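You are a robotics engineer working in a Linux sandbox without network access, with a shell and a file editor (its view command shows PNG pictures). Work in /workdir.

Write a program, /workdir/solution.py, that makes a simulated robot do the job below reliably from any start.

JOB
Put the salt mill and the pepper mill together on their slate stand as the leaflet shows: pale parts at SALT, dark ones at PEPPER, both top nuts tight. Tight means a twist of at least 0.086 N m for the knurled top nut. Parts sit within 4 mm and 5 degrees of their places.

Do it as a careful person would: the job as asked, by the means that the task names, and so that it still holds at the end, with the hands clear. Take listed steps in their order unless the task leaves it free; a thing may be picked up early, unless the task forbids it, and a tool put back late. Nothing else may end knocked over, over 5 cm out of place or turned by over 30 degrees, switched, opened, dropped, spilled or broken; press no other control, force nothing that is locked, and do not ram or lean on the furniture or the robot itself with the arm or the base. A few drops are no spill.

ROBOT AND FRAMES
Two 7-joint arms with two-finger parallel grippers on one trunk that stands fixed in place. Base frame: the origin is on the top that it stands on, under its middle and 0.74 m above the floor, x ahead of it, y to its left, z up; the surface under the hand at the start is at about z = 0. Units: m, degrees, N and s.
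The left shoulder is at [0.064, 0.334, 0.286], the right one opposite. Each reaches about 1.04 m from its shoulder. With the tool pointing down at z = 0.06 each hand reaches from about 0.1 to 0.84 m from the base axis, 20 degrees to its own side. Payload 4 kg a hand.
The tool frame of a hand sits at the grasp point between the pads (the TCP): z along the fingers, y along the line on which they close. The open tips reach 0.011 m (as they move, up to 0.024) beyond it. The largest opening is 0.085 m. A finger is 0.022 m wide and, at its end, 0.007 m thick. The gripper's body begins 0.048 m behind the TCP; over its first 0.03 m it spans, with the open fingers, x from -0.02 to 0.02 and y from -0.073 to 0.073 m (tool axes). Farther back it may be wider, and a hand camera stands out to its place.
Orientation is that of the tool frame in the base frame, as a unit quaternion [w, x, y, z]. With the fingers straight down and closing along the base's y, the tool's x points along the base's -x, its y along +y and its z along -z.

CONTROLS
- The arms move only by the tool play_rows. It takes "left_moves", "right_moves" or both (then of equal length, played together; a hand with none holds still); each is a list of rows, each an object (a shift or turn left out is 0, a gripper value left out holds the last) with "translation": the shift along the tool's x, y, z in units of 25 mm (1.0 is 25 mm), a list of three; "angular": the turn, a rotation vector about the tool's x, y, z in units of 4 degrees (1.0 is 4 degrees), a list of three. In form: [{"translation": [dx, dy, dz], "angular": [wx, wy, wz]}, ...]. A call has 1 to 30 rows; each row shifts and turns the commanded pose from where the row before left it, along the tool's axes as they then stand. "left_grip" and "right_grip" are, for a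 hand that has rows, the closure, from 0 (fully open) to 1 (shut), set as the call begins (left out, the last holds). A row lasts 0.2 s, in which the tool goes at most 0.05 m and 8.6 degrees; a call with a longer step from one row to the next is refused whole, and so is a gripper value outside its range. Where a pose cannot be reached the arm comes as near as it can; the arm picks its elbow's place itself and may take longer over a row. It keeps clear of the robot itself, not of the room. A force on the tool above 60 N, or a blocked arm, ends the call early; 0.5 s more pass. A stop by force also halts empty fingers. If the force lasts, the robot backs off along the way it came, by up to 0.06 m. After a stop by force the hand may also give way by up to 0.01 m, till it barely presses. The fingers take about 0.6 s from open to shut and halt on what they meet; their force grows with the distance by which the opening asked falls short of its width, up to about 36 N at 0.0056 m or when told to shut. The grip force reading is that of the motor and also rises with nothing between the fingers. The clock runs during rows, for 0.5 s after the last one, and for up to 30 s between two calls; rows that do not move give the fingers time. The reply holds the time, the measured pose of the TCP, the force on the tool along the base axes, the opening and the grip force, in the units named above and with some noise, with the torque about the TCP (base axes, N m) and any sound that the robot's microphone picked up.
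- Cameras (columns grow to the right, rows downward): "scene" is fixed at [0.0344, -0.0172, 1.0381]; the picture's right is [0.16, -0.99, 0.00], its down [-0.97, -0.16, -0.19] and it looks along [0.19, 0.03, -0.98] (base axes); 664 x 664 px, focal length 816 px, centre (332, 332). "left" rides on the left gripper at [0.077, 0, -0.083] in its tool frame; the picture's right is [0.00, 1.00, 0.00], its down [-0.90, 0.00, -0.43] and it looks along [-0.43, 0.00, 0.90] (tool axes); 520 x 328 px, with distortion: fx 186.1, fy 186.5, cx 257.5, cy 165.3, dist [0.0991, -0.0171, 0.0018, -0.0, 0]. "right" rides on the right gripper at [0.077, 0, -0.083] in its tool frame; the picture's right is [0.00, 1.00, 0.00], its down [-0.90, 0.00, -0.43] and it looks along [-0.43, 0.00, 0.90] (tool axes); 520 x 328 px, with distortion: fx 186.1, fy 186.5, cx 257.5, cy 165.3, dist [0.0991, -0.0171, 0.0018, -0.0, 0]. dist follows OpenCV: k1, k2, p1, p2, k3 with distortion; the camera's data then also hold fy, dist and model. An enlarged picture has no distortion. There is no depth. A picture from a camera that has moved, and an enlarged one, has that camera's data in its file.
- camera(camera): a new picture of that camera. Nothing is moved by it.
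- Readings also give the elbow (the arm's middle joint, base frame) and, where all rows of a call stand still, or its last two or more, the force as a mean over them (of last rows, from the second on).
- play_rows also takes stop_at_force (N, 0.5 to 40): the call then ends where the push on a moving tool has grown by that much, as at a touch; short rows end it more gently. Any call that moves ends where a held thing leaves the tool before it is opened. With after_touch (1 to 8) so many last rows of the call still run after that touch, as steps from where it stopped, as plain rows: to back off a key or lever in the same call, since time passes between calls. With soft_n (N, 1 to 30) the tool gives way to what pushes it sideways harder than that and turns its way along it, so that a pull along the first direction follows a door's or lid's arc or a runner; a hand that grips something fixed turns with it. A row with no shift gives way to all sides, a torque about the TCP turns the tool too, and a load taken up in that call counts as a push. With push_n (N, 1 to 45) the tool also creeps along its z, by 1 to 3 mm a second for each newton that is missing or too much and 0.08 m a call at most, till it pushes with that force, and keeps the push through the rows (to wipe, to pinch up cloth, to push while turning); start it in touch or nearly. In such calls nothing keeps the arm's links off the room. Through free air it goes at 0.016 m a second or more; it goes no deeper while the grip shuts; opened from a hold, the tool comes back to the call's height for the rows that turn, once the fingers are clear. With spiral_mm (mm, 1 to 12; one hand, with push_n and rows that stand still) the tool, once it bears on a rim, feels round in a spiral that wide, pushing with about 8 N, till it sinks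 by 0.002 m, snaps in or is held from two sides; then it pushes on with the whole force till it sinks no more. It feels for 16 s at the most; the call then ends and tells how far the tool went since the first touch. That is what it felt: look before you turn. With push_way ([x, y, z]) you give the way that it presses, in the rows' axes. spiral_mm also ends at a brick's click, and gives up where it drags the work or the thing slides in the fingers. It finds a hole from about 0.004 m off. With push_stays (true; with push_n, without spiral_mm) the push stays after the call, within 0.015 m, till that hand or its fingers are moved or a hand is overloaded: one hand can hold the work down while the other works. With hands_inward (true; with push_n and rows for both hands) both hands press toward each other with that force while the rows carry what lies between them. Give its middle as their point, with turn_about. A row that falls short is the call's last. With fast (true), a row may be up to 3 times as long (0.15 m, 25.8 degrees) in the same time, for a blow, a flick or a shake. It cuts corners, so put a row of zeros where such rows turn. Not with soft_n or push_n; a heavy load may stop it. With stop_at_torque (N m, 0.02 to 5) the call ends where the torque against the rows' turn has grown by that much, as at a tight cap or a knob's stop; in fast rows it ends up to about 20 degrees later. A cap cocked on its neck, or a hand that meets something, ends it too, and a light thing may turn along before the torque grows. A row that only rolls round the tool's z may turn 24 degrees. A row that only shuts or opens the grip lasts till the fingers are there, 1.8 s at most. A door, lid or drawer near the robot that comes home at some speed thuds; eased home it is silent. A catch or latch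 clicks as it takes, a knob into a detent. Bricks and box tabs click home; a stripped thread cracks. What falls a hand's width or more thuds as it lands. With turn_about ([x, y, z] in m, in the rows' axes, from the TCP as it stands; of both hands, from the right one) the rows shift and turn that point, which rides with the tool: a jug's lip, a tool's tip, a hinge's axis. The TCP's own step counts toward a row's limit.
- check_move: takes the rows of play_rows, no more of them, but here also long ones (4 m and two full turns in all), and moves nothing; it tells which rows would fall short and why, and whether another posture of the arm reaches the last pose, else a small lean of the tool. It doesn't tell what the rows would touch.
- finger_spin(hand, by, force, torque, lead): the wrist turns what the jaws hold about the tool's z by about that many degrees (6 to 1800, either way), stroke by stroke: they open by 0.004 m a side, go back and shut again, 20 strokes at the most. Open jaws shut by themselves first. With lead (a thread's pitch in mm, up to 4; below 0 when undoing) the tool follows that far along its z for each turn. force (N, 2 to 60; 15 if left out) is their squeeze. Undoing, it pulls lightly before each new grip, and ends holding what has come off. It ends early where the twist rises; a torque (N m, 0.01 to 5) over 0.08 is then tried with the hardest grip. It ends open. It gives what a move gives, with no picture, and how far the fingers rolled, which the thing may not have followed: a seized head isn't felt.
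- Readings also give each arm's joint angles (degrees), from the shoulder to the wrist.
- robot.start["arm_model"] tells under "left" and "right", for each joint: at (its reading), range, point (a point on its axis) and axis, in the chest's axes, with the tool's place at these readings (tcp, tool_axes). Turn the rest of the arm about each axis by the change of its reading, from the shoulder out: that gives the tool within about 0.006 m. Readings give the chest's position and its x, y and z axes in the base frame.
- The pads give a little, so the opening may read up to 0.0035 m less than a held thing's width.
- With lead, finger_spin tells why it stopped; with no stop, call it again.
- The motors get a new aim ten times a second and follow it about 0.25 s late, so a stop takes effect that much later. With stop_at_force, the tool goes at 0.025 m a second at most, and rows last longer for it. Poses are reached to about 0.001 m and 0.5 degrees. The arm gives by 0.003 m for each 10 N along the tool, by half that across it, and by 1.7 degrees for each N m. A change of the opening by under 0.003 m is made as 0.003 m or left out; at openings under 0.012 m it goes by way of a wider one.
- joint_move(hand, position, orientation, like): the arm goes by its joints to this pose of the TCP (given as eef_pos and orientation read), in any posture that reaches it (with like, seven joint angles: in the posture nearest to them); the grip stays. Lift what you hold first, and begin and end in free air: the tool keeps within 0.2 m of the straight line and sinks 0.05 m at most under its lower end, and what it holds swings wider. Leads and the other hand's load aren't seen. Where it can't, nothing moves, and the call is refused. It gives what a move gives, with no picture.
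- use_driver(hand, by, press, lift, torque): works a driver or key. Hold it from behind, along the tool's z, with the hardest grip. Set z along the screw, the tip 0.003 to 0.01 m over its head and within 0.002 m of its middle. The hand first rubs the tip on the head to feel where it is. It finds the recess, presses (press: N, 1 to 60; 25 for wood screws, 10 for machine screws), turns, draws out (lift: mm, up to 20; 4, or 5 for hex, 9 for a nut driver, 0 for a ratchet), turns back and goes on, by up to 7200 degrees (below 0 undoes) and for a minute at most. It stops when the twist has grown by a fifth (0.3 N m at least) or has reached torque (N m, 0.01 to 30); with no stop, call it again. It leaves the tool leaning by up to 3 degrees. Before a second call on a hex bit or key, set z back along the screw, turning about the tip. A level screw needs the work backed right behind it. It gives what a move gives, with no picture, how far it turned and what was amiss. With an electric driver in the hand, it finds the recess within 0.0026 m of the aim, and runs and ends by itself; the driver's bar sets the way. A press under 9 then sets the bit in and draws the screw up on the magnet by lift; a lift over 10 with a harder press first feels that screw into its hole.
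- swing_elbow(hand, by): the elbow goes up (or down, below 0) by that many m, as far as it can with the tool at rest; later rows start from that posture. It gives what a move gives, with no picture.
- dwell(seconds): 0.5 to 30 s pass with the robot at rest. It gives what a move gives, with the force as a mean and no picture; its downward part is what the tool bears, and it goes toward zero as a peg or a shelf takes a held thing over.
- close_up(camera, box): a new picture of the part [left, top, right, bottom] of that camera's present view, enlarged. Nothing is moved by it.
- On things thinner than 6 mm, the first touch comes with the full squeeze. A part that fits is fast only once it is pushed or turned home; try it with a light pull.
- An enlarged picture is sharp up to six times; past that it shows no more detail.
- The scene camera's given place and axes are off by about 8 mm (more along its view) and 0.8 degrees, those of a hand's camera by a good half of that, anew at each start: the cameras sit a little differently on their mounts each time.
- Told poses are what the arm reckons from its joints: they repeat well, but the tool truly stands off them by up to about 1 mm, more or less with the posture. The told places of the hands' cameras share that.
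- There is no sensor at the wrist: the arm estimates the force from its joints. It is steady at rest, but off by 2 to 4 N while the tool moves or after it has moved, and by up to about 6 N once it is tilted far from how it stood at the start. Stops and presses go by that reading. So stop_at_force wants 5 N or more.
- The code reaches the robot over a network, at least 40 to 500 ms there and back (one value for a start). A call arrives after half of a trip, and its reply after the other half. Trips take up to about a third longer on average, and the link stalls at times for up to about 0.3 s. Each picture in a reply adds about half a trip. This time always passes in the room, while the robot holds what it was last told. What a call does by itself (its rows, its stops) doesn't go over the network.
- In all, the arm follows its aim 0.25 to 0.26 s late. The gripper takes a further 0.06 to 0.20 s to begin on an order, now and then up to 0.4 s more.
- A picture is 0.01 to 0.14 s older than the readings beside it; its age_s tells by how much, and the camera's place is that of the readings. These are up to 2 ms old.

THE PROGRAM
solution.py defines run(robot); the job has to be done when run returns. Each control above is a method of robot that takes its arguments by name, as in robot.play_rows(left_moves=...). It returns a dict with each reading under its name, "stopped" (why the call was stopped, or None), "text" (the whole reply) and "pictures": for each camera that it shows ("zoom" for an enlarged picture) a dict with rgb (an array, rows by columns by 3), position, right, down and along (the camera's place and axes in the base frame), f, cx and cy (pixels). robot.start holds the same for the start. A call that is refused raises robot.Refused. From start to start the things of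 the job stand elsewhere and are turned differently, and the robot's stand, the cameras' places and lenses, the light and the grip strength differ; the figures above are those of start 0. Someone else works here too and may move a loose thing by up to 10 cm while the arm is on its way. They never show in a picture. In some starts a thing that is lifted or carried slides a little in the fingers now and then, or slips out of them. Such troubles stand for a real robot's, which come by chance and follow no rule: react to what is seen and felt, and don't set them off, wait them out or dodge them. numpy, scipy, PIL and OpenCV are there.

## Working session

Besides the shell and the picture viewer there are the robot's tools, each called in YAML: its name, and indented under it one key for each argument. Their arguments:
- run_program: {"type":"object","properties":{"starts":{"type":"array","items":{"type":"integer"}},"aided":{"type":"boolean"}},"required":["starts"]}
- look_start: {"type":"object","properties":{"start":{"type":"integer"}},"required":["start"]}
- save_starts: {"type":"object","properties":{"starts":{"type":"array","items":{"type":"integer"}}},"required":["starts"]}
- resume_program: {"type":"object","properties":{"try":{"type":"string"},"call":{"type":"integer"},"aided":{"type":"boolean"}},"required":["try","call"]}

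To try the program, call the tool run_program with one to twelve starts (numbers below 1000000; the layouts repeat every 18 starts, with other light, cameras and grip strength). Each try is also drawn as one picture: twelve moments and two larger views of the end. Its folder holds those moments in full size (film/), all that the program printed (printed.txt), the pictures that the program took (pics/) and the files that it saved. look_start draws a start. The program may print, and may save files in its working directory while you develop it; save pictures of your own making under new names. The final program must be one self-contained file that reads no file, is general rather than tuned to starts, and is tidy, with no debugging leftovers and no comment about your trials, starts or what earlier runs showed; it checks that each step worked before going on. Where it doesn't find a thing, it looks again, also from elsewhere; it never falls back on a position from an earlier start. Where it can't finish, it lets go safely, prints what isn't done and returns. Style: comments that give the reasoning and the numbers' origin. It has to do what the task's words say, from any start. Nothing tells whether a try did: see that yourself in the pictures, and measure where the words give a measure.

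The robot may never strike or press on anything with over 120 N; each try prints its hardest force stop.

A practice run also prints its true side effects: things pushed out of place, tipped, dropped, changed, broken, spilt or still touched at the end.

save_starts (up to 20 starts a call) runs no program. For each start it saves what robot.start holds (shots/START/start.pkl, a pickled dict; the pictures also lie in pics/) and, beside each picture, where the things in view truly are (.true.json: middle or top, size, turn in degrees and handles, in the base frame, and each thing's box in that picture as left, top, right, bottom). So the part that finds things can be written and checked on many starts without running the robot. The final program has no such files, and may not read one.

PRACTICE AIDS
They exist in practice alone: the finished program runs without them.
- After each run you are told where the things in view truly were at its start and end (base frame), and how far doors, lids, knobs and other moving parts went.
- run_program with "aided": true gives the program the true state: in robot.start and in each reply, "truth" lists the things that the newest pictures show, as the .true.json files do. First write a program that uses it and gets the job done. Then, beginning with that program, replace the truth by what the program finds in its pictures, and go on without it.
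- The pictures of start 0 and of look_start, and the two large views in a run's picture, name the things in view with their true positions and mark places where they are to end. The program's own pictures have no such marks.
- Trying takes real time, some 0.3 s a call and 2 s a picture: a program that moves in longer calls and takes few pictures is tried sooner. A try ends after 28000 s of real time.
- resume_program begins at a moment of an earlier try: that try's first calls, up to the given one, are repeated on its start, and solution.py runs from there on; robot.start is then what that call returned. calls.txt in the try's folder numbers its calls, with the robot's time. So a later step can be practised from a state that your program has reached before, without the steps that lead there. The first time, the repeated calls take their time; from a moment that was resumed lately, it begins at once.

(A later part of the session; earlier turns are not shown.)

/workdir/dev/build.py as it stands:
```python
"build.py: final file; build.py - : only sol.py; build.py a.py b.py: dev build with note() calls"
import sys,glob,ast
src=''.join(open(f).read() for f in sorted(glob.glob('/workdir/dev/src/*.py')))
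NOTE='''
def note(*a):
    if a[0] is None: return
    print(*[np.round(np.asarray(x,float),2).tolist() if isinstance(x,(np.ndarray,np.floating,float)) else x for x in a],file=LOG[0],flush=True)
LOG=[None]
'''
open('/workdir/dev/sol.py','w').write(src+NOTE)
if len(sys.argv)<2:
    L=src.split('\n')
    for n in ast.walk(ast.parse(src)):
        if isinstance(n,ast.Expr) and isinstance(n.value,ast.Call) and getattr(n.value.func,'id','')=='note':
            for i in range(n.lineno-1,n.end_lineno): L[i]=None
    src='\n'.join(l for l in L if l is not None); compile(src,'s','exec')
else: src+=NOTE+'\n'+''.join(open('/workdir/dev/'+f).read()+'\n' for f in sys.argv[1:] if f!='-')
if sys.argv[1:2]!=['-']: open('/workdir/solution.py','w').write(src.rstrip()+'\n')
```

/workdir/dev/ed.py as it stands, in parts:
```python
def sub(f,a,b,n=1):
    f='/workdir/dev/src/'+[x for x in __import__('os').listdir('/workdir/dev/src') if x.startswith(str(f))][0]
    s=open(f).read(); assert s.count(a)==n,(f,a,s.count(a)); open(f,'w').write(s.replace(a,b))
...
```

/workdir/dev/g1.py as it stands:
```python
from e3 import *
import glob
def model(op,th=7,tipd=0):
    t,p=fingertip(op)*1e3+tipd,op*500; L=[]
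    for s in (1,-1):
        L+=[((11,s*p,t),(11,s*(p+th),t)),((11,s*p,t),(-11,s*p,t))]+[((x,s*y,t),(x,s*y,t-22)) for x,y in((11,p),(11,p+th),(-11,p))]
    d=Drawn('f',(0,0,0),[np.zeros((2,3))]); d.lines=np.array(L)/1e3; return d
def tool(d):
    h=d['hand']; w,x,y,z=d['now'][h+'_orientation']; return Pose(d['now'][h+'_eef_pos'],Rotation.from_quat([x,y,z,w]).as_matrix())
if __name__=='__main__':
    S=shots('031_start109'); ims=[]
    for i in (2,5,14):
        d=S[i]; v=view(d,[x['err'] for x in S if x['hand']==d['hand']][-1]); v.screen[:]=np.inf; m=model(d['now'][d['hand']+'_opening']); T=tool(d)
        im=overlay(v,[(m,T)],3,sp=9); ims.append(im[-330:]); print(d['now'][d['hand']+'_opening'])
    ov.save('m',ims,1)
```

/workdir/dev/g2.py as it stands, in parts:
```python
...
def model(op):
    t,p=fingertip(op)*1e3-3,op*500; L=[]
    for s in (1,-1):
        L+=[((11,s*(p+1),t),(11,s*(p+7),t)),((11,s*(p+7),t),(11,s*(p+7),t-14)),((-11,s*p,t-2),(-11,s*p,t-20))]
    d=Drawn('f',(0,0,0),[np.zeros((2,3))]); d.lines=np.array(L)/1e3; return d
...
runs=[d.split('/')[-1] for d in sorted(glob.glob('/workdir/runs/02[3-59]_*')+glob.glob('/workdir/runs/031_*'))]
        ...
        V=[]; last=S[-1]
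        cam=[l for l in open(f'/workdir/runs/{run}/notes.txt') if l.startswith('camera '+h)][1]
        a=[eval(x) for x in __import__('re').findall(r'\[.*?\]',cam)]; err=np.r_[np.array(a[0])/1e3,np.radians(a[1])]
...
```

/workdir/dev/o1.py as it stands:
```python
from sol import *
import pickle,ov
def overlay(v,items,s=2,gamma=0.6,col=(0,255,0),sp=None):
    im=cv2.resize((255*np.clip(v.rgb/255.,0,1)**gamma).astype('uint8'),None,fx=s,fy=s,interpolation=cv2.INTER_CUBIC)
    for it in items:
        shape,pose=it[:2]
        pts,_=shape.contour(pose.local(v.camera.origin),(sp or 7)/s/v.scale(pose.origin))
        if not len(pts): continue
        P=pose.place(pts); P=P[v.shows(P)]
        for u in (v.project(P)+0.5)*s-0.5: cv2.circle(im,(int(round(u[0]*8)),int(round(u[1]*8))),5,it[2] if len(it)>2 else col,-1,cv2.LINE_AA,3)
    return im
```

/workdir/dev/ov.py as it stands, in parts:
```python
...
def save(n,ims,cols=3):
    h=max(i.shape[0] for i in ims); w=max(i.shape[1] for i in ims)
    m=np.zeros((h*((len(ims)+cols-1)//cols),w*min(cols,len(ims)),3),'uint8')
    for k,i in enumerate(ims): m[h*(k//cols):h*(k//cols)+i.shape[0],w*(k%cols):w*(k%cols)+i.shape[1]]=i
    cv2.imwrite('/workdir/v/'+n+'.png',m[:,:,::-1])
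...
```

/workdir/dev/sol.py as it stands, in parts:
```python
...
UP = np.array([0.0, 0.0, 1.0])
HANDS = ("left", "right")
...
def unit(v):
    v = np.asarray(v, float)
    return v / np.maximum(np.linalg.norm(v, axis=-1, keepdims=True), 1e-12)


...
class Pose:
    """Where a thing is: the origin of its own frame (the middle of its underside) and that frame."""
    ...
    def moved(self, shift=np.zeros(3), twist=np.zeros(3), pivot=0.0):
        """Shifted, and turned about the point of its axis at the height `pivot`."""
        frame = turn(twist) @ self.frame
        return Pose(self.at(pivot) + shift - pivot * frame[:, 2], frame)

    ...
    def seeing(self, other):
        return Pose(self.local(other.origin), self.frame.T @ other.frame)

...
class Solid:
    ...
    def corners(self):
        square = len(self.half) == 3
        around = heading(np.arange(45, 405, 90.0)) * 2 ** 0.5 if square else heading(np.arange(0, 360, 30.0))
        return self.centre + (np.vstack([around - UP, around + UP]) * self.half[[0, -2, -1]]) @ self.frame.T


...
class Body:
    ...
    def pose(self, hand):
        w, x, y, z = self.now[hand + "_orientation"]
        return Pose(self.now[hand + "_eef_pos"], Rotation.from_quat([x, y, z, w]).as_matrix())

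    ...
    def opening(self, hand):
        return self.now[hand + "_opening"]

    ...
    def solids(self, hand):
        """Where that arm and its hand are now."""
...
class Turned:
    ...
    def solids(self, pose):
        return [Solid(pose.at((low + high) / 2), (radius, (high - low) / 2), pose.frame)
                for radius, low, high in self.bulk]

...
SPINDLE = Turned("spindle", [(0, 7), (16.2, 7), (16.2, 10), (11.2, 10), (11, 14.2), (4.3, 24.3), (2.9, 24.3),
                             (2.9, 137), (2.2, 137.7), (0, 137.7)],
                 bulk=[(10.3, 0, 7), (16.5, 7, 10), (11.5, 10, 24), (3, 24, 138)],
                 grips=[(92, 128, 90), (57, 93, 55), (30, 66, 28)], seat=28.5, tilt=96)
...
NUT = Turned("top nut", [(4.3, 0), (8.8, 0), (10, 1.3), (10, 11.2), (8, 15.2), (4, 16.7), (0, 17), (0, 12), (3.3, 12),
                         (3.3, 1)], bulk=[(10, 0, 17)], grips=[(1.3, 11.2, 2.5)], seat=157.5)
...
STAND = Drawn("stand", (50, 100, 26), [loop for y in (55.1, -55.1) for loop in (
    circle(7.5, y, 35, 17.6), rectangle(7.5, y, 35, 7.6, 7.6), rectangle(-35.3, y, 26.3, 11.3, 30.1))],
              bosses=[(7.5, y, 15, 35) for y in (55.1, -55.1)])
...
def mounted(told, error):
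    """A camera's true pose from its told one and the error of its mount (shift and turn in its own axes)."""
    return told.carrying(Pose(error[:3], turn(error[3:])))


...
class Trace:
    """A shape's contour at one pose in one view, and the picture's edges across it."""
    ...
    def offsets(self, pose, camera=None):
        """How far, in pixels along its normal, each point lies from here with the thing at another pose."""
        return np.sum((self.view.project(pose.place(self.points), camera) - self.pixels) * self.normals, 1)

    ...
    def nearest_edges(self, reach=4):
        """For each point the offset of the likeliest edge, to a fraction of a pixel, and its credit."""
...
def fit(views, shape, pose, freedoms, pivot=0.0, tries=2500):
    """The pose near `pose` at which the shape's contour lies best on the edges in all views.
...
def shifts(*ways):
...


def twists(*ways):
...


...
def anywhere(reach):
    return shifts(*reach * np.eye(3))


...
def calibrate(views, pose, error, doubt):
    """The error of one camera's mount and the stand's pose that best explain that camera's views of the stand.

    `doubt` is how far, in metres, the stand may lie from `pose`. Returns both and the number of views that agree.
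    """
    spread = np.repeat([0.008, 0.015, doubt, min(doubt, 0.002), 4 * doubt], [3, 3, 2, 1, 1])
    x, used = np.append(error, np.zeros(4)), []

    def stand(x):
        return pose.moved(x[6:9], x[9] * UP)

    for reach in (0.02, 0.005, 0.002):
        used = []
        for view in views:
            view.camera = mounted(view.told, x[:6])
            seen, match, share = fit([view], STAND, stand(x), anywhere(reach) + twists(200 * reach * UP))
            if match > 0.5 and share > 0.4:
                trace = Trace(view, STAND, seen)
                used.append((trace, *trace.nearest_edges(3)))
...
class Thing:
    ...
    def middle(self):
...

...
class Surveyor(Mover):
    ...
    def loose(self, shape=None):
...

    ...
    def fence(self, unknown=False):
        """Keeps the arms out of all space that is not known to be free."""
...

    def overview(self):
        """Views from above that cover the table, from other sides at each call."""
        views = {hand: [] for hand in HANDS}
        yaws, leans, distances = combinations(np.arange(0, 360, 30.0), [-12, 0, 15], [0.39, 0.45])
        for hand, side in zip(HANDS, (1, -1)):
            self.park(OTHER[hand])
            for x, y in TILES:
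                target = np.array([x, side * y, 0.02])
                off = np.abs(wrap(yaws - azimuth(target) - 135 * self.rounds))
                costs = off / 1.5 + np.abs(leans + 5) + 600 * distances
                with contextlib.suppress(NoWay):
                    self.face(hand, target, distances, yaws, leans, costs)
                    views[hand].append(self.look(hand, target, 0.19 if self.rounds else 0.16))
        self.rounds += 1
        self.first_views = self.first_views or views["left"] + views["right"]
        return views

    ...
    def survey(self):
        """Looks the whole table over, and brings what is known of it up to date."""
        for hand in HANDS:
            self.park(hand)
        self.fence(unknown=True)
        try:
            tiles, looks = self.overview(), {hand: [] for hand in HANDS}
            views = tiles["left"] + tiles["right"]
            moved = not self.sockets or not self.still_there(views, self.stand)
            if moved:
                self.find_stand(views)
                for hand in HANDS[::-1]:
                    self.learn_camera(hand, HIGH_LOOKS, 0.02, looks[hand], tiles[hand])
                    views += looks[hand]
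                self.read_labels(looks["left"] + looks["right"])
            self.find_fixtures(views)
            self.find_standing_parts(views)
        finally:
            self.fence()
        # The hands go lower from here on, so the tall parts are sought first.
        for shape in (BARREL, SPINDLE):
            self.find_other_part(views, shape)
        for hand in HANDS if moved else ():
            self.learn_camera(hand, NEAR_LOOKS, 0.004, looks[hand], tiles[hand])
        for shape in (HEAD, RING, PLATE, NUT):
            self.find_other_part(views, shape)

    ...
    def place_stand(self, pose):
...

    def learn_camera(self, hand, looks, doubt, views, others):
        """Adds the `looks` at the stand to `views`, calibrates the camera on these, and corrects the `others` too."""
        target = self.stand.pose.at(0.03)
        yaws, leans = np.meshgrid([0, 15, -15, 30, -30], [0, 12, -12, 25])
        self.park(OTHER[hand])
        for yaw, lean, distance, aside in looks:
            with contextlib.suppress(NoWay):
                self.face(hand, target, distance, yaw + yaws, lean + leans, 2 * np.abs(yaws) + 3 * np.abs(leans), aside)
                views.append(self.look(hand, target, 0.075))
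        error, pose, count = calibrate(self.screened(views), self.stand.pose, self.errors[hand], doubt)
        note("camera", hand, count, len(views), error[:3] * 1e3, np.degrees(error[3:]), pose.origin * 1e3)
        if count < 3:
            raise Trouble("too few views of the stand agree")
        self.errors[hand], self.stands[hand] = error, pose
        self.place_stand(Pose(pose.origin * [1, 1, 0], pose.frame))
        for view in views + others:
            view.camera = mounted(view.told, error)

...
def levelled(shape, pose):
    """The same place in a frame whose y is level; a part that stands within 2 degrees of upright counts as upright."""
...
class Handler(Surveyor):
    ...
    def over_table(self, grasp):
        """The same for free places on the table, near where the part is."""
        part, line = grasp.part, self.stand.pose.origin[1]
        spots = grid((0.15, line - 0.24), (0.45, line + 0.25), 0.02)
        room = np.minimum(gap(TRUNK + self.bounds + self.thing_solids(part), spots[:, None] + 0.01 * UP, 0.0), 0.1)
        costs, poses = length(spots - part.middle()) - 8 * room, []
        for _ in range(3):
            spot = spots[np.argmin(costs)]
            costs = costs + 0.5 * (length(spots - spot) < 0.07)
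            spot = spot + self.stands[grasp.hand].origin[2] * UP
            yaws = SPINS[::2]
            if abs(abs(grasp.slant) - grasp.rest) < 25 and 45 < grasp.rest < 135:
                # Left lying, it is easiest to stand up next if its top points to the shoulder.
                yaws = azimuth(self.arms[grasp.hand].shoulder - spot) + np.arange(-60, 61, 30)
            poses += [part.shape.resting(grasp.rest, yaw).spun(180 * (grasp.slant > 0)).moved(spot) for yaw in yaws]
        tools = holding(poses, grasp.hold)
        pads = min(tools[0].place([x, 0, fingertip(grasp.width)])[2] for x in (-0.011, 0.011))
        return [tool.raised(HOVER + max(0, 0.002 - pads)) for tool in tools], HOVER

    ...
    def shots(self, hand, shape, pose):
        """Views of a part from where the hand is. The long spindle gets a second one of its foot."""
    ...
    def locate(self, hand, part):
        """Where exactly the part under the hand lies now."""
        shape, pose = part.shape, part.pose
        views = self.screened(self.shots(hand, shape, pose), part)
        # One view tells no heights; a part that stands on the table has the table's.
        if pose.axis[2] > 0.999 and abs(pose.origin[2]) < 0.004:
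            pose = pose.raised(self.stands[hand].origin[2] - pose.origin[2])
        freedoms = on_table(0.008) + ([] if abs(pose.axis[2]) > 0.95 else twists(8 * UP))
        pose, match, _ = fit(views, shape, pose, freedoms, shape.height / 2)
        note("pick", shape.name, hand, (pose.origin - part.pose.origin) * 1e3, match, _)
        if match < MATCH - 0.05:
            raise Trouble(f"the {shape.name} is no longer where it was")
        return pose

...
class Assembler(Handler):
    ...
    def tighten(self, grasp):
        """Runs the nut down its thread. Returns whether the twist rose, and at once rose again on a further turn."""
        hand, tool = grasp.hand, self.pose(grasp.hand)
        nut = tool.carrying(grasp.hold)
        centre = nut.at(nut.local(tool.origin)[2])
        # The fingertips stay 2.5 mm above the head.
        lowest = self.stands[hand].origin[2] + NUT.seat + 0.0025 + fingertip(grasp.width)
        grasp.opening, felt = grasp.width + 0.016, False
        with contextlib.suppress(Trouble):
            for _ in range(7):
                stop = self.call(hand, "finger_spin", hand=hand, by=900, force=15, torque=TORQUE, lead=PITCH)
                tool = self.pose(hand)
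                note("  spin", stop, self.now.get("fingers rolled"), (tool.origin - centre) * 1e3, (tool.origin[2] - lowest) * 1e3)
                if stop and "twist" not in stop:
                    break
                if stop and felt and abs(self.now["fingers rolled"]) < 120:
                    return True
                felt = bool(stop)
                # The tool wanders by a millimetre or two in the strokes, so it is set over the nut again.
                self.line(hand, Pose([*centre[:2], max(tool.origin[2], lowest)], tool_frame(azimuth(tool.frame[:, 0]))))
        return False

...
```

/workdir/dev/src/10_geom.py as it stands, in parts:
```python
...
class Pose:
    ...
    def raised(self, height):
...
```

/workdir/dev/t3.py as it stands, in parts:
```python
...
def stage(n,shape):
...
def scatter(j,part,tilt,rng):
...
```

```bash
cd /workdir/dev; (timeout 500 python3 g2.py 2>&1 | tail -32); cat e1.py | head -40; cat k.py
```

```text
023_start10  l 0.0851 [0.0, -1.4, 1.6, 0.1] m0.94 z-0.53  r 0.0851 [-0.2, -0.5, 1.2, -0.0] m0.94 z-0.33
023_start11  l 0.0851 [-0.0, -0.2, 1.1, 0.0] m0.92 z0.03  r 0.0851 [0.5, -2.0, 2.2, 1.1] m0.88 z-0.58
023_start13  l 0.0852 [-0.2, -1.0, 1.1, 0.1] m0.94 z-0.54  r 0.0852 [-0.4, 0.1, 0.6, 0.1] m0.95 z0.72
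023_start17  l 0.0851 [-0.4, -0.4, 0.8, 0.0] m0.94 z-0.49  r 0.0851 [-0.4, -0.4, 0.8, 0.0] m0.93 z-0.28
023_start19  l 0.0853 [0.5, -0.8, 1.2, -0.1] m0.92 z-0.35  r 0.0853 [-0.2, -2.4, 2.4, 0.3] m0.89 z-1.66
023_start5  l 0.0851 [-0.1, 0.2, 0.4, -0.0] m0.94 z0.25  r 0.0851 [-0.3, -0.7, 1.0, 0.1] m0.99 z-0.52
024_start20  l 0.0851 [0.1, -0.8, 1.1, 0.0] m0.93 z-0.62  r 0.0851 [0.0, -0.2, 0.7, 0.0] m0.96 z0.38
024_start21  l 0.0852 [-0.4, -0.5, 0.7, 0.1] m0.89 z-0.82  r 0.0852 [0.1, -0.4, 0.7, 0.1] m0.92 z0.02
024_start24  l 0.0851 [0.0, 0.0, 0.6, -0.1] m0.86 z0.14  r 0.0851 [-0.2, 0.1, 0.6, 0.1] m0.94 z0.39
024_start26  l 0.0853 [-0.5, -1.6, 2.0, 0.0] m0.90 z-1.31  r 0.0853 [0.1, -0.7, 1.2, -0.0] m0.93 z-0.11
024_start27  l 0.0851 [-0.0, -0.1, 0.8, -0.1] m0.91 z0.27  r 0.0851 [-0.0, -0.4, 0.6, -0.0] m0.98 z0.15
024_start30  l 0.0852 [0.2, -0.5, 0.9, -0.0] m0.91 z0.1  r 0.0852 [0.3, -0.8, 1.9, -0.1] m0.96 z-1.15
025_start18  l 0.0852 [0.0, 0.2, 0.1, 0.1] m0.91 z0.67  r 0.0852 [0.0, 2.1, -0.2, 0.0] m0.98 z2.4
025_start20  l 0.0851 [-0.2, -0.2, 1.1, 0.0] m0.91 z-0.21  r 0.0851 [-0.1, 0.1, 0.7, 0.1] m0.94 z0.61
025_start24  l 0.0851 [0.2, -0.2, 0.6, -0.1] m0.89 z-0.15  r 0.0851 [-0.2, -0.2, 0.6, 0.1] m0.96 z0.29
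025_start27  l 0.0851 [0.0, 0.2, -0.1, 0.1] m0.90 z0.87  r 0.0851 [0.1, -1.1, 1.1, 0.0] m0.97 z-0.63
025_start30  l 0.0852 [0.0, -0.1, 0.8, -0.2] m0.92 z0.34  r 0.0852 [0.0, 0.0, 1.1, -0.1] m0.96 z-0.12
025_start34  l 0.0852 [-0.2, -0.1, 0.7, 0.1] m0.99 z0.13  r 0.0852 [-0.0, -0.2, 0.8, 0.1] m0.93 z0.42
029_start1  l 0.0853 [-0.1, -0.4, 1.4, -0.0] m0.92 z0.04  r 0.0853 [-0.2, -0.4, 0.9, 0.0] m0.95 z-0.25
029_start2  l 0.0851 [-0.1, -0.7, 1.0, 0.1] m0.92 z-1.0  r 0.0851 [0.0, -0.3, 0.8, -0.0] m0.89 z-0.25
029_start5  l 0.0851 [-0.1, -0.2, 0.8, 0.0] m0.94 z-0.0  r 0.0851 [-0.2, -0.5, 1.1, 0.1] m0.96 z-0.35
029_start8  l 0.0853 [0.5, -0.4, 0.9, -0.0] m0.90 z0.07  r 0.0853 [-0.2, 1.0, -0.1, 0.1] m0.91 z1.16
031_start102  l 0.0853 [0.2, 0.3, 0.4, 0.0] m0.95 z0.63  r 0.0853 [-0.1, 0.4, 1.3, -0.1] m0.92 z0.22
031_start106  l 0.0852 [-0.3, -0.6, 0.6, 0.1] m0.92 z0.1  r 0.0852 [-0.6, 2.3, 0.2, -0.0] m0.93 z1.57
031_start107  l 0.0851 [0.2, -1.4, 1.0, 0.0] m0.95 z-0.79  r 0.0851 [-0.1, -0.2, 0.5, 0.0] m0.93 z0.16
031_start108  l 0.0852 [0.2, 0.3, 0.9, -0.0] m0.95 z0.13  r 0.0852 [0.1, -0.6, 0.9, 0.0] m0.94 z-0.5
031_start109  l 0.0851 [2.3, -0.5, 6.0, -0.1] m0.88 z-0.13  r 0.0851 [0.1, -0.3, 0.7, 0.1] m0.79 z-0.14
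031_start110  l 0.0851 [-3.8, -1.2, 3.4, -0.0] m0.78 z-0.07  r 0.0851 [-0.3, 0.2, 0.8, 0.1] m0.94 z0.47
[-0.07 -0.32  1.02  0.04] [0.64 0.76 0.9  0.17]
from d0 import *
import sys
NM={s.name:s for s in PARTS+(STAND,BLOCK)}
def things(d): return [(NM[n],Pose(*p),m) for n,p,m,_ in d['things']]
def show(S,idx,name='m',cols=3,s=1,only=None):
    ims=[]
    for i in idx:
        d=S[i]; v=view(d); it=[(a,b) for a,b,m in things(d) if only is None or a in only]
        im=overlay(v,it,s,sp=9); cv2.putText(im,f"{i} {d['tag']} {d['hand']}",(4,14),0,0.5,(255,255,0)); ims.append(im)
    ov.save(name,ims,cols)
if __name__=='__main__':
    S=shots(sys.argv[1])
    if len(sys.argv)==2: print(' '.join(f"{i}:{d['tag'][:6]}" for i,d in enumerate(S)))
    else: show(S,list(map(int,sys.argv[2:])))
import pickle,time,zlib,resource
np.set_printoptions(precision=2,suppress=True,linewidth=200)
def run(robot):
    LOG[0]=open('notes.txt','w'); job=Assembler(robot); shots=open('shots.pkl','wb'); look=job.look
    def look2(hand,target,radius):
        import sys
        got=[]; r0=job.robot
        class R:
            def __getattr__(_,k): return getattr(r0,k)
            def close_up(_,**k): got.append(r0.close_up(**k)); return got[0]
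        job.robot=R()
        try: v=look(hand,target,radius)
        finally: job.robot=r0
        f=sys._getframe(1); f=f.f_back if f.f_code.co_name.startswith(('<','shots')) else f
        g=job.grasp; P=lambda p:(p.origin,p.frame)
        pickle.dump(dict(tag=f.f_code.co_name,hand=hand,pic=got[0]['pictures']['zoom'],now={k:x for k,x in job.now.items() if k not in('pictures','arm_model','truth')},told=P(v.told),screen=zlib.compress(v.screen.astype('float16').tobytes()),clock=job.now['clock'],target=target,err=job.errors[hand],
            things=[(t.shape.name,P(t.pose),t.mill,t.shade) for t in job.things],grasp=g and (g.part.shape.name,g.hand,P(g.hold)),stands={h:P(p) for h,p in job.stands.items()},sides=job.sides),shots); shots.flush()
        return v
    job.look=look2
    if 'meddle' in globals(): meddle(job,robot)
    try:
        try: job.assemble()
        except Trouble as why: print(f"Stopped: {why}.")
        job.finish(); print('undone',job.undone(),'clock',job.now['clock'],'cpu',time.process_time(),'rss',resource.getrusage(0).ru_maxrss//1000)
    finally: shots.close()
```

```bash
cd /workdir/dev; cat d0.py; cat > g3.py <<'EOF'
from g2 import *
import sol,re
def cal(views, pose, error, doubt, zs):
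    spread = np.repeat([0.008, 0.015, doubt, zs, 4 * doubt], [3, 3, 2, 1, 1])
    x, used = np.append(error, np.zeros(4)), []
    def stand(x): return pose.moved(x[6:9]*[1,1,zs>1e-4], x[9] * UP)
    for reach in (0.005, 0.002):
        used = []
        for view in views:
            view.camera = mounted(view.told, x[:6])
            seen, match, share = fit([view], STAND, stand(x), anywhere(reach) + twists(200 * reach * UP))
            if match > 0.5 and share > 0.4:
                trace = Trace(view, STAND, seen)
                used.append((trace, *trace.nearest_edges(3)))
        def misses(x):
            pixels = [(trace.offsets(stand(x), mounted(trace.view.told, x[:6])) - offset) * credit for trace, offset, credit in used]
            return np.concatenate([x / spread] + pixels)
        x = least_squares(misses, x, loss="soft_l1", x_scale=spread).x
    return x[:6], stand(x), len(used)
R=[]
for run in runs[int(sys.argv[1])::2]:
    S=shots(run)[:90]; s=run; truth=None
    for h in HANDS:
        cam=[l for l in open(f'/workdir/runs/{run}/notes.txt') if l.startswith('camera '+h)][1]
        a=[eval(x) for x in re.findall(r'\[.*?\]',cam)]; err=np.r_[np.array(a[0])/1e3,np.radians(a[1])]
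        L=[d for d in S if d['hand']==h and d['tag']=='learn_camera'][:8]
        st=[d for d in S if h in d['stands']][-1]['stands'][h]; st=Pose(st[0]*[1,1,0],st[1])
        e2,p2,n=cal([view(d,err) for d in L],st,err,0.004,1e-5)
        out=[]
        for e in (err,e2):
            V=[]
            for d in S[:30]:
                if d['hand']==h and d['tag']=='overview':
                    v=view(d,e); v.screen[:]=np.inf; v.camera=tool(d).seeing(v.camera); V.append(v); op=d['now'][h+'_opening']
            ray=unit(np.array([0,0,.005])-V[0].camera.origin); Y=np.array([0,1.,0]); D=np.cross(ray,Y)
            p,m,sh=fit(V[:8],model(op),Pose(0.0009*ray-0.0003*D),shifts(.0015*Y,.003*D,.002*ray))
            out+=[*(np.array([Y,D,ray])@p.origin*1e3)]
        R.append(out); s+=f'  {h[0]} {n} {np.round(out,1).tolist()} z{a[2][2]}'
    print(s,flush=True)
print(np.round(np.mean(R,0),2),np.round(np.std(R,0),2))
EOF
(OMP_NUM_THREADS=1 timeout 560 python3 g3.py 0 > /tmp/g3a.txt 2>&1 &  OMP_NUM_THREADS=1 timeout 560 python3 g3.py 1 > /tmp/g3b.txt 2>&1; wait); cat /tmp/g3a.txt /tmp/g3b.txt
```

```text
from sol import *
import pickle,ov,json,glob
from o1 import overlay
np.set_printoptions(precision=2,suppress=True,linewidth=200)
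SH={'spindle':SPINDLE,'ring':RING,'barrel':BARREL,'plate':PLATE,'head':HEAD,'nut':NUT}
def shots(run):
    f=open(glob.glob(f'/workdir/runs/{run}/shots.pkl')[0],'rb'); S=[]
    while True:
        try: x=pickle.load(f)
        except Exception: return S
        if isinstance(x,list): return x
        S.append(x)
def view(d,err=None):
    v=View(d['hand'],d['pic'],Pose(*d['told']),d['err'] if err is None else err,d['target']); v.screen=(np.frombuffer(__import__('zlib').decompress(d['screen']),'float16').reshape(v.screen.shape) if isinstance(d['screen'],bytes) else d['screen']).astype('float32'); v.hand=d['hand']; v.tag=d['tag']; v.rgb=d['pic']['rgb']; return v
def truth(n):
    T={(t['name'],tuple(t['centre'])):t for f in glob.glob(f'/workdir/shots/{n%18}/pics/*.true.json') for t in json.load(open(f))['things']}
    return list(T.values())
if __name__=='__main__':
    S=shots('016_start0'); V=[view(d) for d in S if d['tag']=='over']
    print([v.size for v in V],[round(v.scale(d['target'])) for v,d in zip(V,S)])
    ims=[]
    for v in V:
        im=(255*(v.rgb/255.)**0.7).astype('uint8'); im[np.isfinite(v.screen)]//=2; ims.append(im)
    ov.save('m',ims,3)
023_start10  l 8 [-0.0, -1.4, 1.6, 0.0, -0.9, 1.3] z-0.53  r 8 [-0.2, -0.5, 1.2, -0.2, -0.2, 1.1] z-0.33
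023_start13  l 8 [-0.2, -1.0, 1.1, -0.2, -0.4, 0.8] z-0.54  r 8 [-0.5, 0.1, 0.6, -0.5, -0.6, 0.9] z0.72
023_start19  l 8 [0.6, -0.7, 1.1, 0.6, -0.4, 0.9] z-0.35  r 8 [-0.2, -2.4, 2.3, -0.1, -0.9, 1.5] z-1.66
024_start20  l 8 [0.1, -0.8, 1.1, 0.2, -0.2, 0.8] z-0.62  r 8 [0.0, -0.2, 0.7, 0.0, -0.6, 0.8] z0.38
024_start24  l 8 [0.1, 0.0, 0.6, 0.1, -0.1, 0.6] z0.14  r 8 [-0.2, 0.1, 0.7, -0.2, -0.2, 0.8] z0.39
024_start27  l 8 [0.0, -0.1, 0.7, -0.0, -0.3, 0.9] z0.27  r 8 [-0.0, -0.4, 0.6, -0.0, -0.6, 0.7] z0.15
025_start18  l 8 [-0.0, 0.1, 0.1, -0.1, -0.4, 0.6] z0.67  r 8 [0.0, 2.1, -0.2, -0.1, -0.3, 1.1] z2.4
025_start24  l 8 [0.2, -0.2, 0.6, 0.2, -0.0, 0.5] z-0.15  r 8 [-0.2, -0.1, 0.6, -0.3, -0.4, 0.7] z0.29
025_start30  l 8 [0.1, -0.1, 0.8, 0.1, -0.4, 0.9] z0.34  r 8 [0.1, 0.0, 1.1, 0.1, 0.1, 1.1] z-0.12
029_start1  l 8 [-0.0, -0.4, 1.4, -0.0, -0.4, 1.4] z0.04  r 8 [-0.2, -0.4, 0.9, -0.2, -0.2, 0.8] z-0.25
029_start5  l 8 [-0.1, -0.2, 0.8, -0.1, -0.2, 0.8] z-0.0  r 8 [-0.3, -0.4, 1.0, -0.3, -0.1, 0.9] z-0.35
031_start102  l 8 [0.2, 0.3, 0.4, 0.1, -0.2, 0.8] z0.63  r 8 [-0.0, 0.3, 1.3, -0.1, 0.1, 1.4] z0.22
031_start107  l 8 [0.1, -1.4, 1.0, 0.2, -0.6, 0.6] z-0.79  r 8 [-0.1, -0.3, 0.5, -0.1, -0.4, 0.6] z0.16
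031_start109  l 8 [-0.1, 0.1, 0.3, -0.1, 0.2, 0.2] z-0.13  r 8 [0.1, -0.3, 0.7, 0.1, -0.2, 0.6] z-0.14
[-0.03 -0.28  0.84 -0.03 -0.31  0.86] [0.19 0.73 0.47 0.2  0.27 0.29]
023_start11  l 8 [-0.0, -0.2, 1.1, -0.0, -0.2, 1.1] z0.03  r 8 [0.2, -1.1, 1.2, 0.2, -0.5, 0.9] z-0.58
023_start17  l 8 [-0.4, -0.4, 0.8, -0.3, 0.1, 0.5] z-0.49  r 8 [-0.4, -0.5, 0.8, -0.3, -0.2, 0.7] z-0.28
023_start5  l 8 [-0.1, 0.1, 0.4, -0.1, -0.1, 0.5] z0.25  r 8 [-0.3, -0.8, 1.0, -0.3, -0.2, 0.8] z-0.52
024_start21  l 8 [-0.4, -0.5, 0.7, -0.3, 0.2, 0.3] z-0.82  r 8 [0.0, -0.5, 0.8, 0.0, -0.5, 0.8] z0.02
024_start26  l 8 [-0.5, -1.6, 2.0, -0.3, -0.4, 1.4] z-1.31  r 8 [0.1, -0.7, 1.2, 0.1, -0.5, 1.2] z-0.11
024_start30  l 8 [0.2, -0.5, 0.9, 0.2, -0.6, 1.0] z0.1  r 8 [0.3, -0.8, 1.9, 0.3, 0.3, 1.3] z-1.15
025_start20  l 8 [-0.2, -0.2, 1.1, -0.2, -0.0, 1.0] z-0.21  r 8 [-0.1, 0.1, 0.8, -0.1, -0.5, 1.0] z0.61
025_start27  l 8 [-0.0, 0.1, 0.0, -0.1, -0.6, 0.6] z0.87  r 8 [0.1, -1.1, 1.1, 0.2, -0.4, 0.8] z-0.63
025_start34  l 8 [-0.2, -0.1, 0.7, -0.2, -0.2, 0.8] z0.13  r 8 [-0.0, -0.2, 0.8, -0.1, -0.5, 1.1] z0.42
029_start2  l 8 [-0.2, -0.7, 1.0, -0.0, 0.2, 0.4] z-1.0  r 8 [0.0, -0.3, 0.8, 0.1, -0.1, 0.7] z-0.25
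029_start8  l 8 [0.5, -0.4, 0.9, 0.5, -0.4, 0.9] z0.07  r 8 [-0.2, 1.0, -0.0, -0.2, -0.1, 0.6] z1.16
031_start106  l 8 [-0.3, -0.6, 0.6, -0.3, -0.7, 0.7] z0.1  r 8 [-0.6, 2.3, 0.3, -0.6, 1.1, 1.2] z1.57
031_start108  l 8 [0.2, 0.4, 0.8, 0.2, 0.3, 0.9] z0.13  r 8 [0.1, -0.6, 0.9, 0.1, -0.1, 0.7] z-0.5
031_start110  l 8 [0.1, -1.0, 0.4, 0.1, -0.9, 0.4] z-0.07  r 8 [-0.3, 0.2, 0.8, -0.3, -0.3, 1.0] z0.47
[-0.08 -0.3   0.85 -0.06 -0.21  0.83] [0.26 0.71 0.43 0.24 0.39 0.28]
```

```bash
cd /workdir/dev; cp -r src /tmp/src_backup_4; grep -n "stands" src/*.py; cat ed.py; cat > /tmp/p.py <<'EOF'
from ed import *
sub(60,'''    `doubt` is how far, in metres, the stand may lie from `pose`. Returns both and the number of views that agree.
    """
    spread = np.repeat([0.008, 0.015, doubt, min(doubt, 0.002), 4 * doubt], [3, 3, 2, 1, 1])
    x, used = np.append(error, np.zeros(4)), []

    def stand(x):
        return pose.moved(x[6:9], x[9] * UP)
''','''    `doubt` is how far, in metres, the stand may lie from `pose`; its height is that of the table, which views from
    above could not tell from the camera's own. Returns both and the number of views that agree.
    """
    spread = np.repeat([0.008, 0.015, doubt, 4 * doubt], [3, 3, 2, 1])
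    x, used = np.append(error, np.zeros(3)), []

    def stand(x):
        return pose.moved(np.append(x[6:8], 0), x[8] * UP)
''')
sub(80,'''        self.place_stand(Pose(pose.origin * [1, 1, 0], pose.frame))
        for view''','''        self.place_stand(pose)
        for view''')
sub(85,'''            spot = spot + self.stands[grasp.hand].origin[2] * UP
''','')
sub(85,'''            pose = pose.raised(self.stands[hand].origin[2] - pose.origin[2])''','''            pose = pose.raised(-pose.origin[2])''')
sub(90,'''lowest = self.stands[hand].origin[2] + NUT.seat''','''lowest = NUT.seat''')
EOF
PYTHONPATH=. python3 /tmp/p.py; python3 build.py -; grep -n "def grid" -A6 src/10_geom.py; cat src/30_space.py
```

```text
src/20_arm.py:18:        # At zero readings the arm stands straight up, with its axes along z and y by turns.
src/50_shapes.py:97:        self.bosses = np.array(bosses) / 1000       # (x, y, radius, height) of what is round and stands out of it
src/80_survey.py:31:        self.stands = {}            # the stand's pose as each arm reckons it; they differ by about a millimetre
src/80_survey.py:44:        stand = self.stands.get(hand, self.stand.pose)
src/80_survey.py:171:        self.errors[hand], self.stands[hand] = error, pose
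src/80_survey.py:308:    """The same place in a frame whose y is level; a part that stands within 2 degrees of upright counts as upright."""
src/85_grasp.py:132:            spot = spot + self.stands[grasp.hand].origin[2] * UP
src/85_grasp.py:229:        # One view tells no heights; a part that stands on the table has the table's.
src/85_grasp.py:231:            pose = pose.raised(self.stands[hand].origin[2] - pose.origin[2])
src/90_job.py:55:            stand, match, _ = fit(views, STAND, self.stands[hand], on_table(0.003))
src/90_job.py:56:            note("  socket", (stand.origin - self.stands[hand].origin) * 1e3, match)
src/90_job.py:59:            seat = seat.moved(stand.origin - self.stands[hand].origin)
src/90_job.py:136:        lowest = self.stands[hand].origin[2] + NUT.seat + 0.0025 + fingertip(grasp.width)
def sub(f,a,b,n=1):
    f='/workdir/dev/src/'+[x for x in __import__('os').listdir('/workdir/dev/src') if x.startswith(str(f))][0]
    s=open(f).read(); assert s.count(a)==n,(f,a,s.count(a)); open(f,'w').write(s.replace(a,b))
def rep(f,start,end,b):
    "replace from `start` up to (not including) `end`"
    f='/workdir/dev/src/'+[x for x in __import__('os').listdir('/workdir/dev/src') if x.startswith(str(f))][0]
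    s=open(f).read(); assert s.count(start)==1,(f,start,s.count(start)); i=s.index(start); j=s.index(end,i+len(start)) if end else len(s)
    open(f,'w').write(s[:i]+b+s[j:])
# ---------------------------------------------------------------- free space

FULL_OPENING = 0.085


def fingertip(opening):
    """How far the tips reach past the TCP: they swing on 57 mm links, from 11 mm open to 24 mm shut."""
    return np.sqrt(0.0572 ** 2 - (opening / 2 - 0.0055) ** 2) - 0.033


def hand_balls(opening):
    """The hand as rows of (x, y, z, radius) in the tool frame, as the other hand's camera measures it."""
    tip, pad = fingertip(opening), opening / 2
    share = opening / FULL_OPENING
    knuckle, crank = np.array([pad + 0.021, tip - 0.053]), np.array([0.052 + 0.008 * share, -0.067 - 0.024 * share])
    half = [(x, pad + y, tip - z, 0) for x in (-0.011, 0, 0.011) for y in (0, 0.007) for z in (0, 0.012, 0.025)]
    half += [(x, pad + 0.007, tip - z, 0.007) for x in (-0.004, 0.004) for z in (0.013, 0.024, 0.035)]
    half += [(x, *(knuckle + s * (crank - knuckle)), 0.011) for x in (-0.009, 0.009) for s in (0, 0.33, 0.67, 1)]
    half += [(0, 0.011, -0.068, 0.021), (0, 0.026, -0.085, 0.022)]                  # palm
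    half += [(-0.044, 0.009, z, 0.016) for z in (-0.099, -0.117)]                   # block opposite the camera
    half += [(0.082, 0.005, -0.103, 0.021), (0.062, 0.024, -0.158, 0.029)]          # camera, wrist module
    middle = [(0, 0, z, 0.04) for z in (-0.125, -0.16, -0.195, -0.23, -0.265)]      # body and wrist
    middle += [(0.05, 0, -0.12, 0.012), (0.062, 0, -0.158, 0.029)]
    return np.array(half + [(x, -y, z, r) for x, y, z, r in half] + middle, float)


def link_balls(points):
    """Centres and radii of balls that cover upper arm and forearm, with 8 mm for the arm model's error."""
    shoulder, elbow, wrist = points[:, 1:2], points[:, 3:4], points[:, 5:6]
    share = np.linspace(0, 1, 7)[1:, None]
    centres = np.concatenate([shoulder + share * (elbow - shoulder), elbow + share * (wrist - elbow)], 1)
    return centres, np.array([62, 56, 56, 56, 62, 72, 62, 54, 50, 50, 54, 62]) / 1000


class Solid:
    """An obstacle: a box (three half sizes) or a cylinder (radius, half height), grown by `skin`."""

    def __init__(self, centre, half=(0, 0), frame=np.eye(3), skin=0.0):
        self.centre, self.half, self.frame, self.skin = np.array(centre, float), np.array(half), frame, skin

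    @classmethod
    def rod(cls, start, end, radius):
        start, end = np.asarray(start, float), np.asarray(end, float)
        return cls((start + end) / 2, (0, length(end - start) / 2), frame_about(end - start), radius)

    def distance(self, points):
        x, y, z = np.abs(self.frame.T @ (points - self.centre).reshape(-1, 3).T)
        over = np.array([x, y, z] if len(self.half) == 3 else [np.sqrt(x * x + y * y), z]) - self.half[:, None]
        outside = np.sqrt(np.square(np.maximum(over, 0)).sum(0))
        return (outside + np.minimum(over.max(0), 0) - self.skin).reshape(points.shape[:-1])

    def corners(self):
        square = len(self.half) == 3
        around = heading(np.arange(45, 405, 90.0)) * 2 ** 0.5 if square else heading(np.arange(0, 360, 30.0))
        return self.centre + (np.vstack([around - UP, around + UP]) * self.half[[0, -2, -1]]) @ self.frame.T


# The trunk as the cameras show it: a drum, a bracket across it, and a mast that leans back.
TRUNK = [Solid((0, 0, 0.028), (0.05, 0.028)), Solid((0, 0, 0.07), (0.036, 0.03)),
         Solid((-0.018, 0, 0.1), (0.091, 0.027, 0.012)), Solid.rod((0, 0, 0.11), (-0.23, 0, 1.1), 0.025)]


def column(arm):
    return [Solid.rod(arm.shoulder * [1, 1, 0], arm.shoulder, 0.05), Solid(arm.shoulder, skin=0.065)]


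def gap(solids, centres, radii):
    """For each set of balls, the smallest distance to any of the solids."""
    smallest = np.full(len(centres), np.inf)
    low, high = centres.min((0, 1), initial=9), centres.max((0, 1), initial=-9)
    for solid in solids:
        apart = length(np.clip(solid.centre, low, high) - solid.centre) - length(solid.half) - solid.skin
        if apart < 0.12:
            smallest = np.minimum(smallest, (solid.distance(centres) - radii).min(1))
    return smallest


class Space:
    """Tells how much room one arm has among the solids, with its fingers at one opening and a load in them."""

    def __init__(self, arm, solids, opening, load=()):
        self.arm, self.solids = arm, solids
        self.balls = np.vstack([hand_balls(opening), np.reshape(load, (-1, 4))])
        self.column = column(arm)

    def placed(self, tcp, frame):
        return tcp[:, None] + self.balls[:, :3] @ np.swapaxes(frame, 1, 2)

    def hand_room(self, tcp, frame, close=False):
        """Room round the hand alone. For `close` work the table does not count as long as it is not touched."""
        centres, radii = self.placed(tcp, frame), self.balls[:, 3]
        height = (centres[..., 2] - radii).min(1, initial=1)
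        return np.minimum(gap(self.solids + self.column, centres, radii), height + close * (height > 0.0005))

    def way_room(self, tcps, frames, drop, below):
        """Room for the hand at the poses and, in the space `below`, on the way `drop` down; 0 if too little."""
        room = self.hand_room(tcps, frames)
        room[room < 0.008] = 0
        for depth in np.arange(drop, 0, -0.012):
            left = room > 0.004
            room[left] = np.minimum(room[left], below.hand_room(tcps[left] - depth * UP, frames[left], close=True))
        return room * (room > 0.004)

    def link_room(self, q):
        """Room round the links, and between the hand and its own upper arm."""
        tcp, frame, points, _ = self.arm.forward(q)
        centres, radii = link_balls(points)
        room = np.minimum(gap(self.solids, centres, radii), (centres[..., 2] - radii).min(1))
        big = self.balls[:, 3] > 0.015
        hand = self.placed(tcp, frame)[:, big, None]
        own = (length(hand - centres[:, None, :4]) - radii[:4] - self.balls[big, 3, None]).min((1, 2))
        return np.minimum(np.minimum(room, own), gap(self.column, centres[:, -2:], radii[-2:]))

    def room(self, q):
        tcp, frame, _, _ = self.arm.forward(q)
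        return np.minimum(self.hand_room(tcp, frame), self.link_room(q))

    def follow(self, q, tcps, frames):
        """Postures along a straight move. The robot's rows take the least joint motion, as `track` does."""
        postures, fine = [], np.ones(len(q), bool)
        for tcp, frame in zip(tcps, frames):
            before = q
            q, miss = self.arm.track(q, tcp, frame, 2)
            fine &= (miss < 0.001) & (self.arm.slack(q) > 6) & (np.abs(q - before).max(1) < 25)
            fine &= self.link_room(q) > 0.004
            postures.append(q)
        return np.array(postures), fine

    def route(self, start, goal, ceiling, attempts):
        """Joint waypoints from start to goal (two random trees, then shortcuts), or None."""
        ends = self.room(np.array([start, goal]))

        def free(a, b):
            q = a + np.linspace(0, 1, int(np.abs(b - a).max() / 1.5) + 2)[:, None] * (b - a)
            away = np.abs(q[:, None] - [start, goal]).max(2)
            if self.arm.forward(q)[0][:, 2].max() > ceiling or not (self.arm.usual(q) | (away.min(1) < 30)).all():
                return False
            # 2 cm of room on the way, tapering to what the two ends have.
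            return (self.room(q) >= np.minimum(0.02, (ends - 0.002 + 0.0006 * away).min(1))).all()

        if free(start, goal):
            return [goal]
        random = np.random.default_rng(0)
        trees = [([start], [None]), ([goal], [None])]
        for attempt in range(attempts):
            aim = start + random.random() * (goal - start) + random.normal(0, 8 + attempt / 12, 7)
            aim = np.clip(aim, self.arm.low + MARGIN * SPARE, self.arm.high - MARGIN * SPARE)
            joined = 0
            for nodes, parents in trees[::1 if attempt % 2 else -1]:
                near = int(np.argmin(length(np.array(nodes) - aim)))
                if not joined:
                    aim = nodes[near] + (aim - nodes[near]) * min(1, 45 / length(aim - nodes[near]))
                if not free(nodes[near], aim):
                    break
                nodes.append(aim)
                parents.append(near)
                joined += 1
            if joined == 2:
                halves = []
                for nodes, parents in trees:
                    chain, at = [], len(nodes) - 1
                    while at is not None:
                        chain.append(nodes[at])
                        at = parents[at]
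                    halves.append(chain)
                path, short = halves[0][::-1] + halves[1][1:], []
                while len(path) > 1:
                    path = path[next(i for i in range(len(path) - 1, 0, -1) if i == 1 or free(path[0], path[i])):]
                    short.append(path[0])
                return short
        return None
```

```bash
cd /workdir/dev; export OMP_NUM_THREADS=1; (W=1 timeout 560 python3 t3.py "[(SPINDLE,96)]*6" 13 4 > /tmp/a.txt 2>&1 &  W=1 timeout 560 python3 t3.py "[(SPINDLE,96)]*6" 14 4 > /tmp/b.txt 2>&1; wait); cat /tmp/a.txt /tmp/b.txt | cut -c1-400
```

```text
spindle 96 270 <> draw,draw,draw,drawFAIL(14:318,70,-79 annot be reached) r-85,l35 l-50 r-125>96,r-65
spindle 96 63 r50 l-125>96,r-50 r50 l-70
spindle 96 102 r-125>96,l-90 l-65,l0 r-50 l50
spindle 96 107 r-90,l-45 r-90,l70 r-60 r-50
spindle 96 26 r-50 r80,l-45 r-95>96,l-65,l0 r55
spindle 96 17 r65 l-50 r-70 r50
spindle 96 18 l-50 r-85,l-45 r-50 r-50
spindle 96 242 <> draw,draw,draw,drawFAIL(11:324,76,1 annot be reached) r-50 l50 r-50
```

```bash
cd /workdir/dev; export OMP_NUM_THREADS=1; cat > t10.py <<'EOF'
from t3 import *
import ov
def cases(seed,n,shape=SPINDLE,tilt=96):
    rng=np.random.default_rng(seed)
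    for k in range(n):
        n_=int(rng.integers(16)); j=stage(n_,shape); part=j.loose(shape)[0]; part.pose=levelled(shape,scatter(j,part,tilt,rng))
        c=part.middle(); j.sides=min(j.sides[0],c[1]-.06),max(j.sides[1],c[1]+.06); j.fence()
        yield n_,j,part
def top(j,part):
    im=np.full((500,700,3),255,'uint8'); P=lambda p:np.column_stack([350-p[:,1]*1000,500-p[:,0]*1000]).astype('int32')
    for t in j.things:
        for s in t.solids(): cv2.polylines(im,[cv2.convexHull(P(s.corners()))],1,(255,0,0) if t is part else (0,0,0))
    return im
if __name__=='__main__':
    ims=[]
    for seed,want in ((13,14),(14,11)):
        for k,(n,j,part) in enumerate(cases(seed,16)):
            c=part.middle()
            if n==want and abs(c[0]-0.321)<0.006:
                ims.append(top(j,part)); print(seed,k,n,c,part.pose.axis)
                pickle.dump((n,part.pose.origin,part.pose.frame),open(f'/tmp/case{seed}.pkl','wb')); break
    ov.save('m',ims,2)
EOF
sed -i '1i import pickle' t10.py; timeout 500 python3 t10.py
```

```text
13 0 14 [ 0.31799415 -0.06854729  0.01000773] [-0.17205018 -0.97952669 -0.10452846]
```

View /workdir/v/m.png

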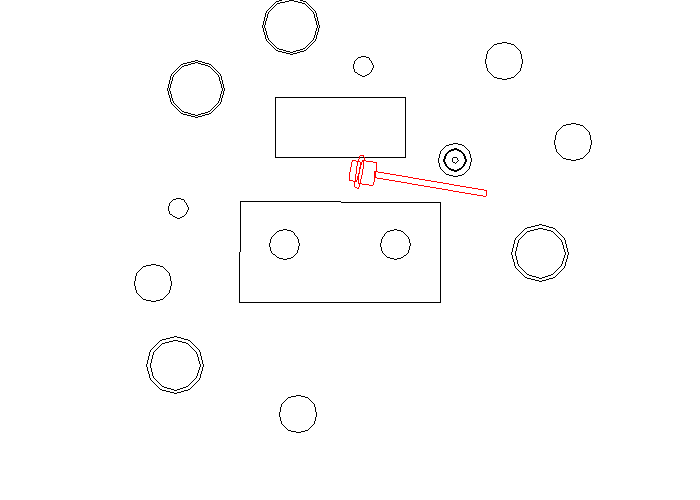

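```bash
cd /workdir/dev; export OMP_NUM_THREADS=1; timeout 200 python3 f3.py 5 2>&1 | tail -2; python3 build.py k.py
```

```text
5 333 557 26 sp:l0 sp:l0 gr:r-25 gr:l-25 ba:r-10 ba:r-20 dr:r-10B dr:r0 he:r-20 he:l-10 to:l0 to:l0 []
```

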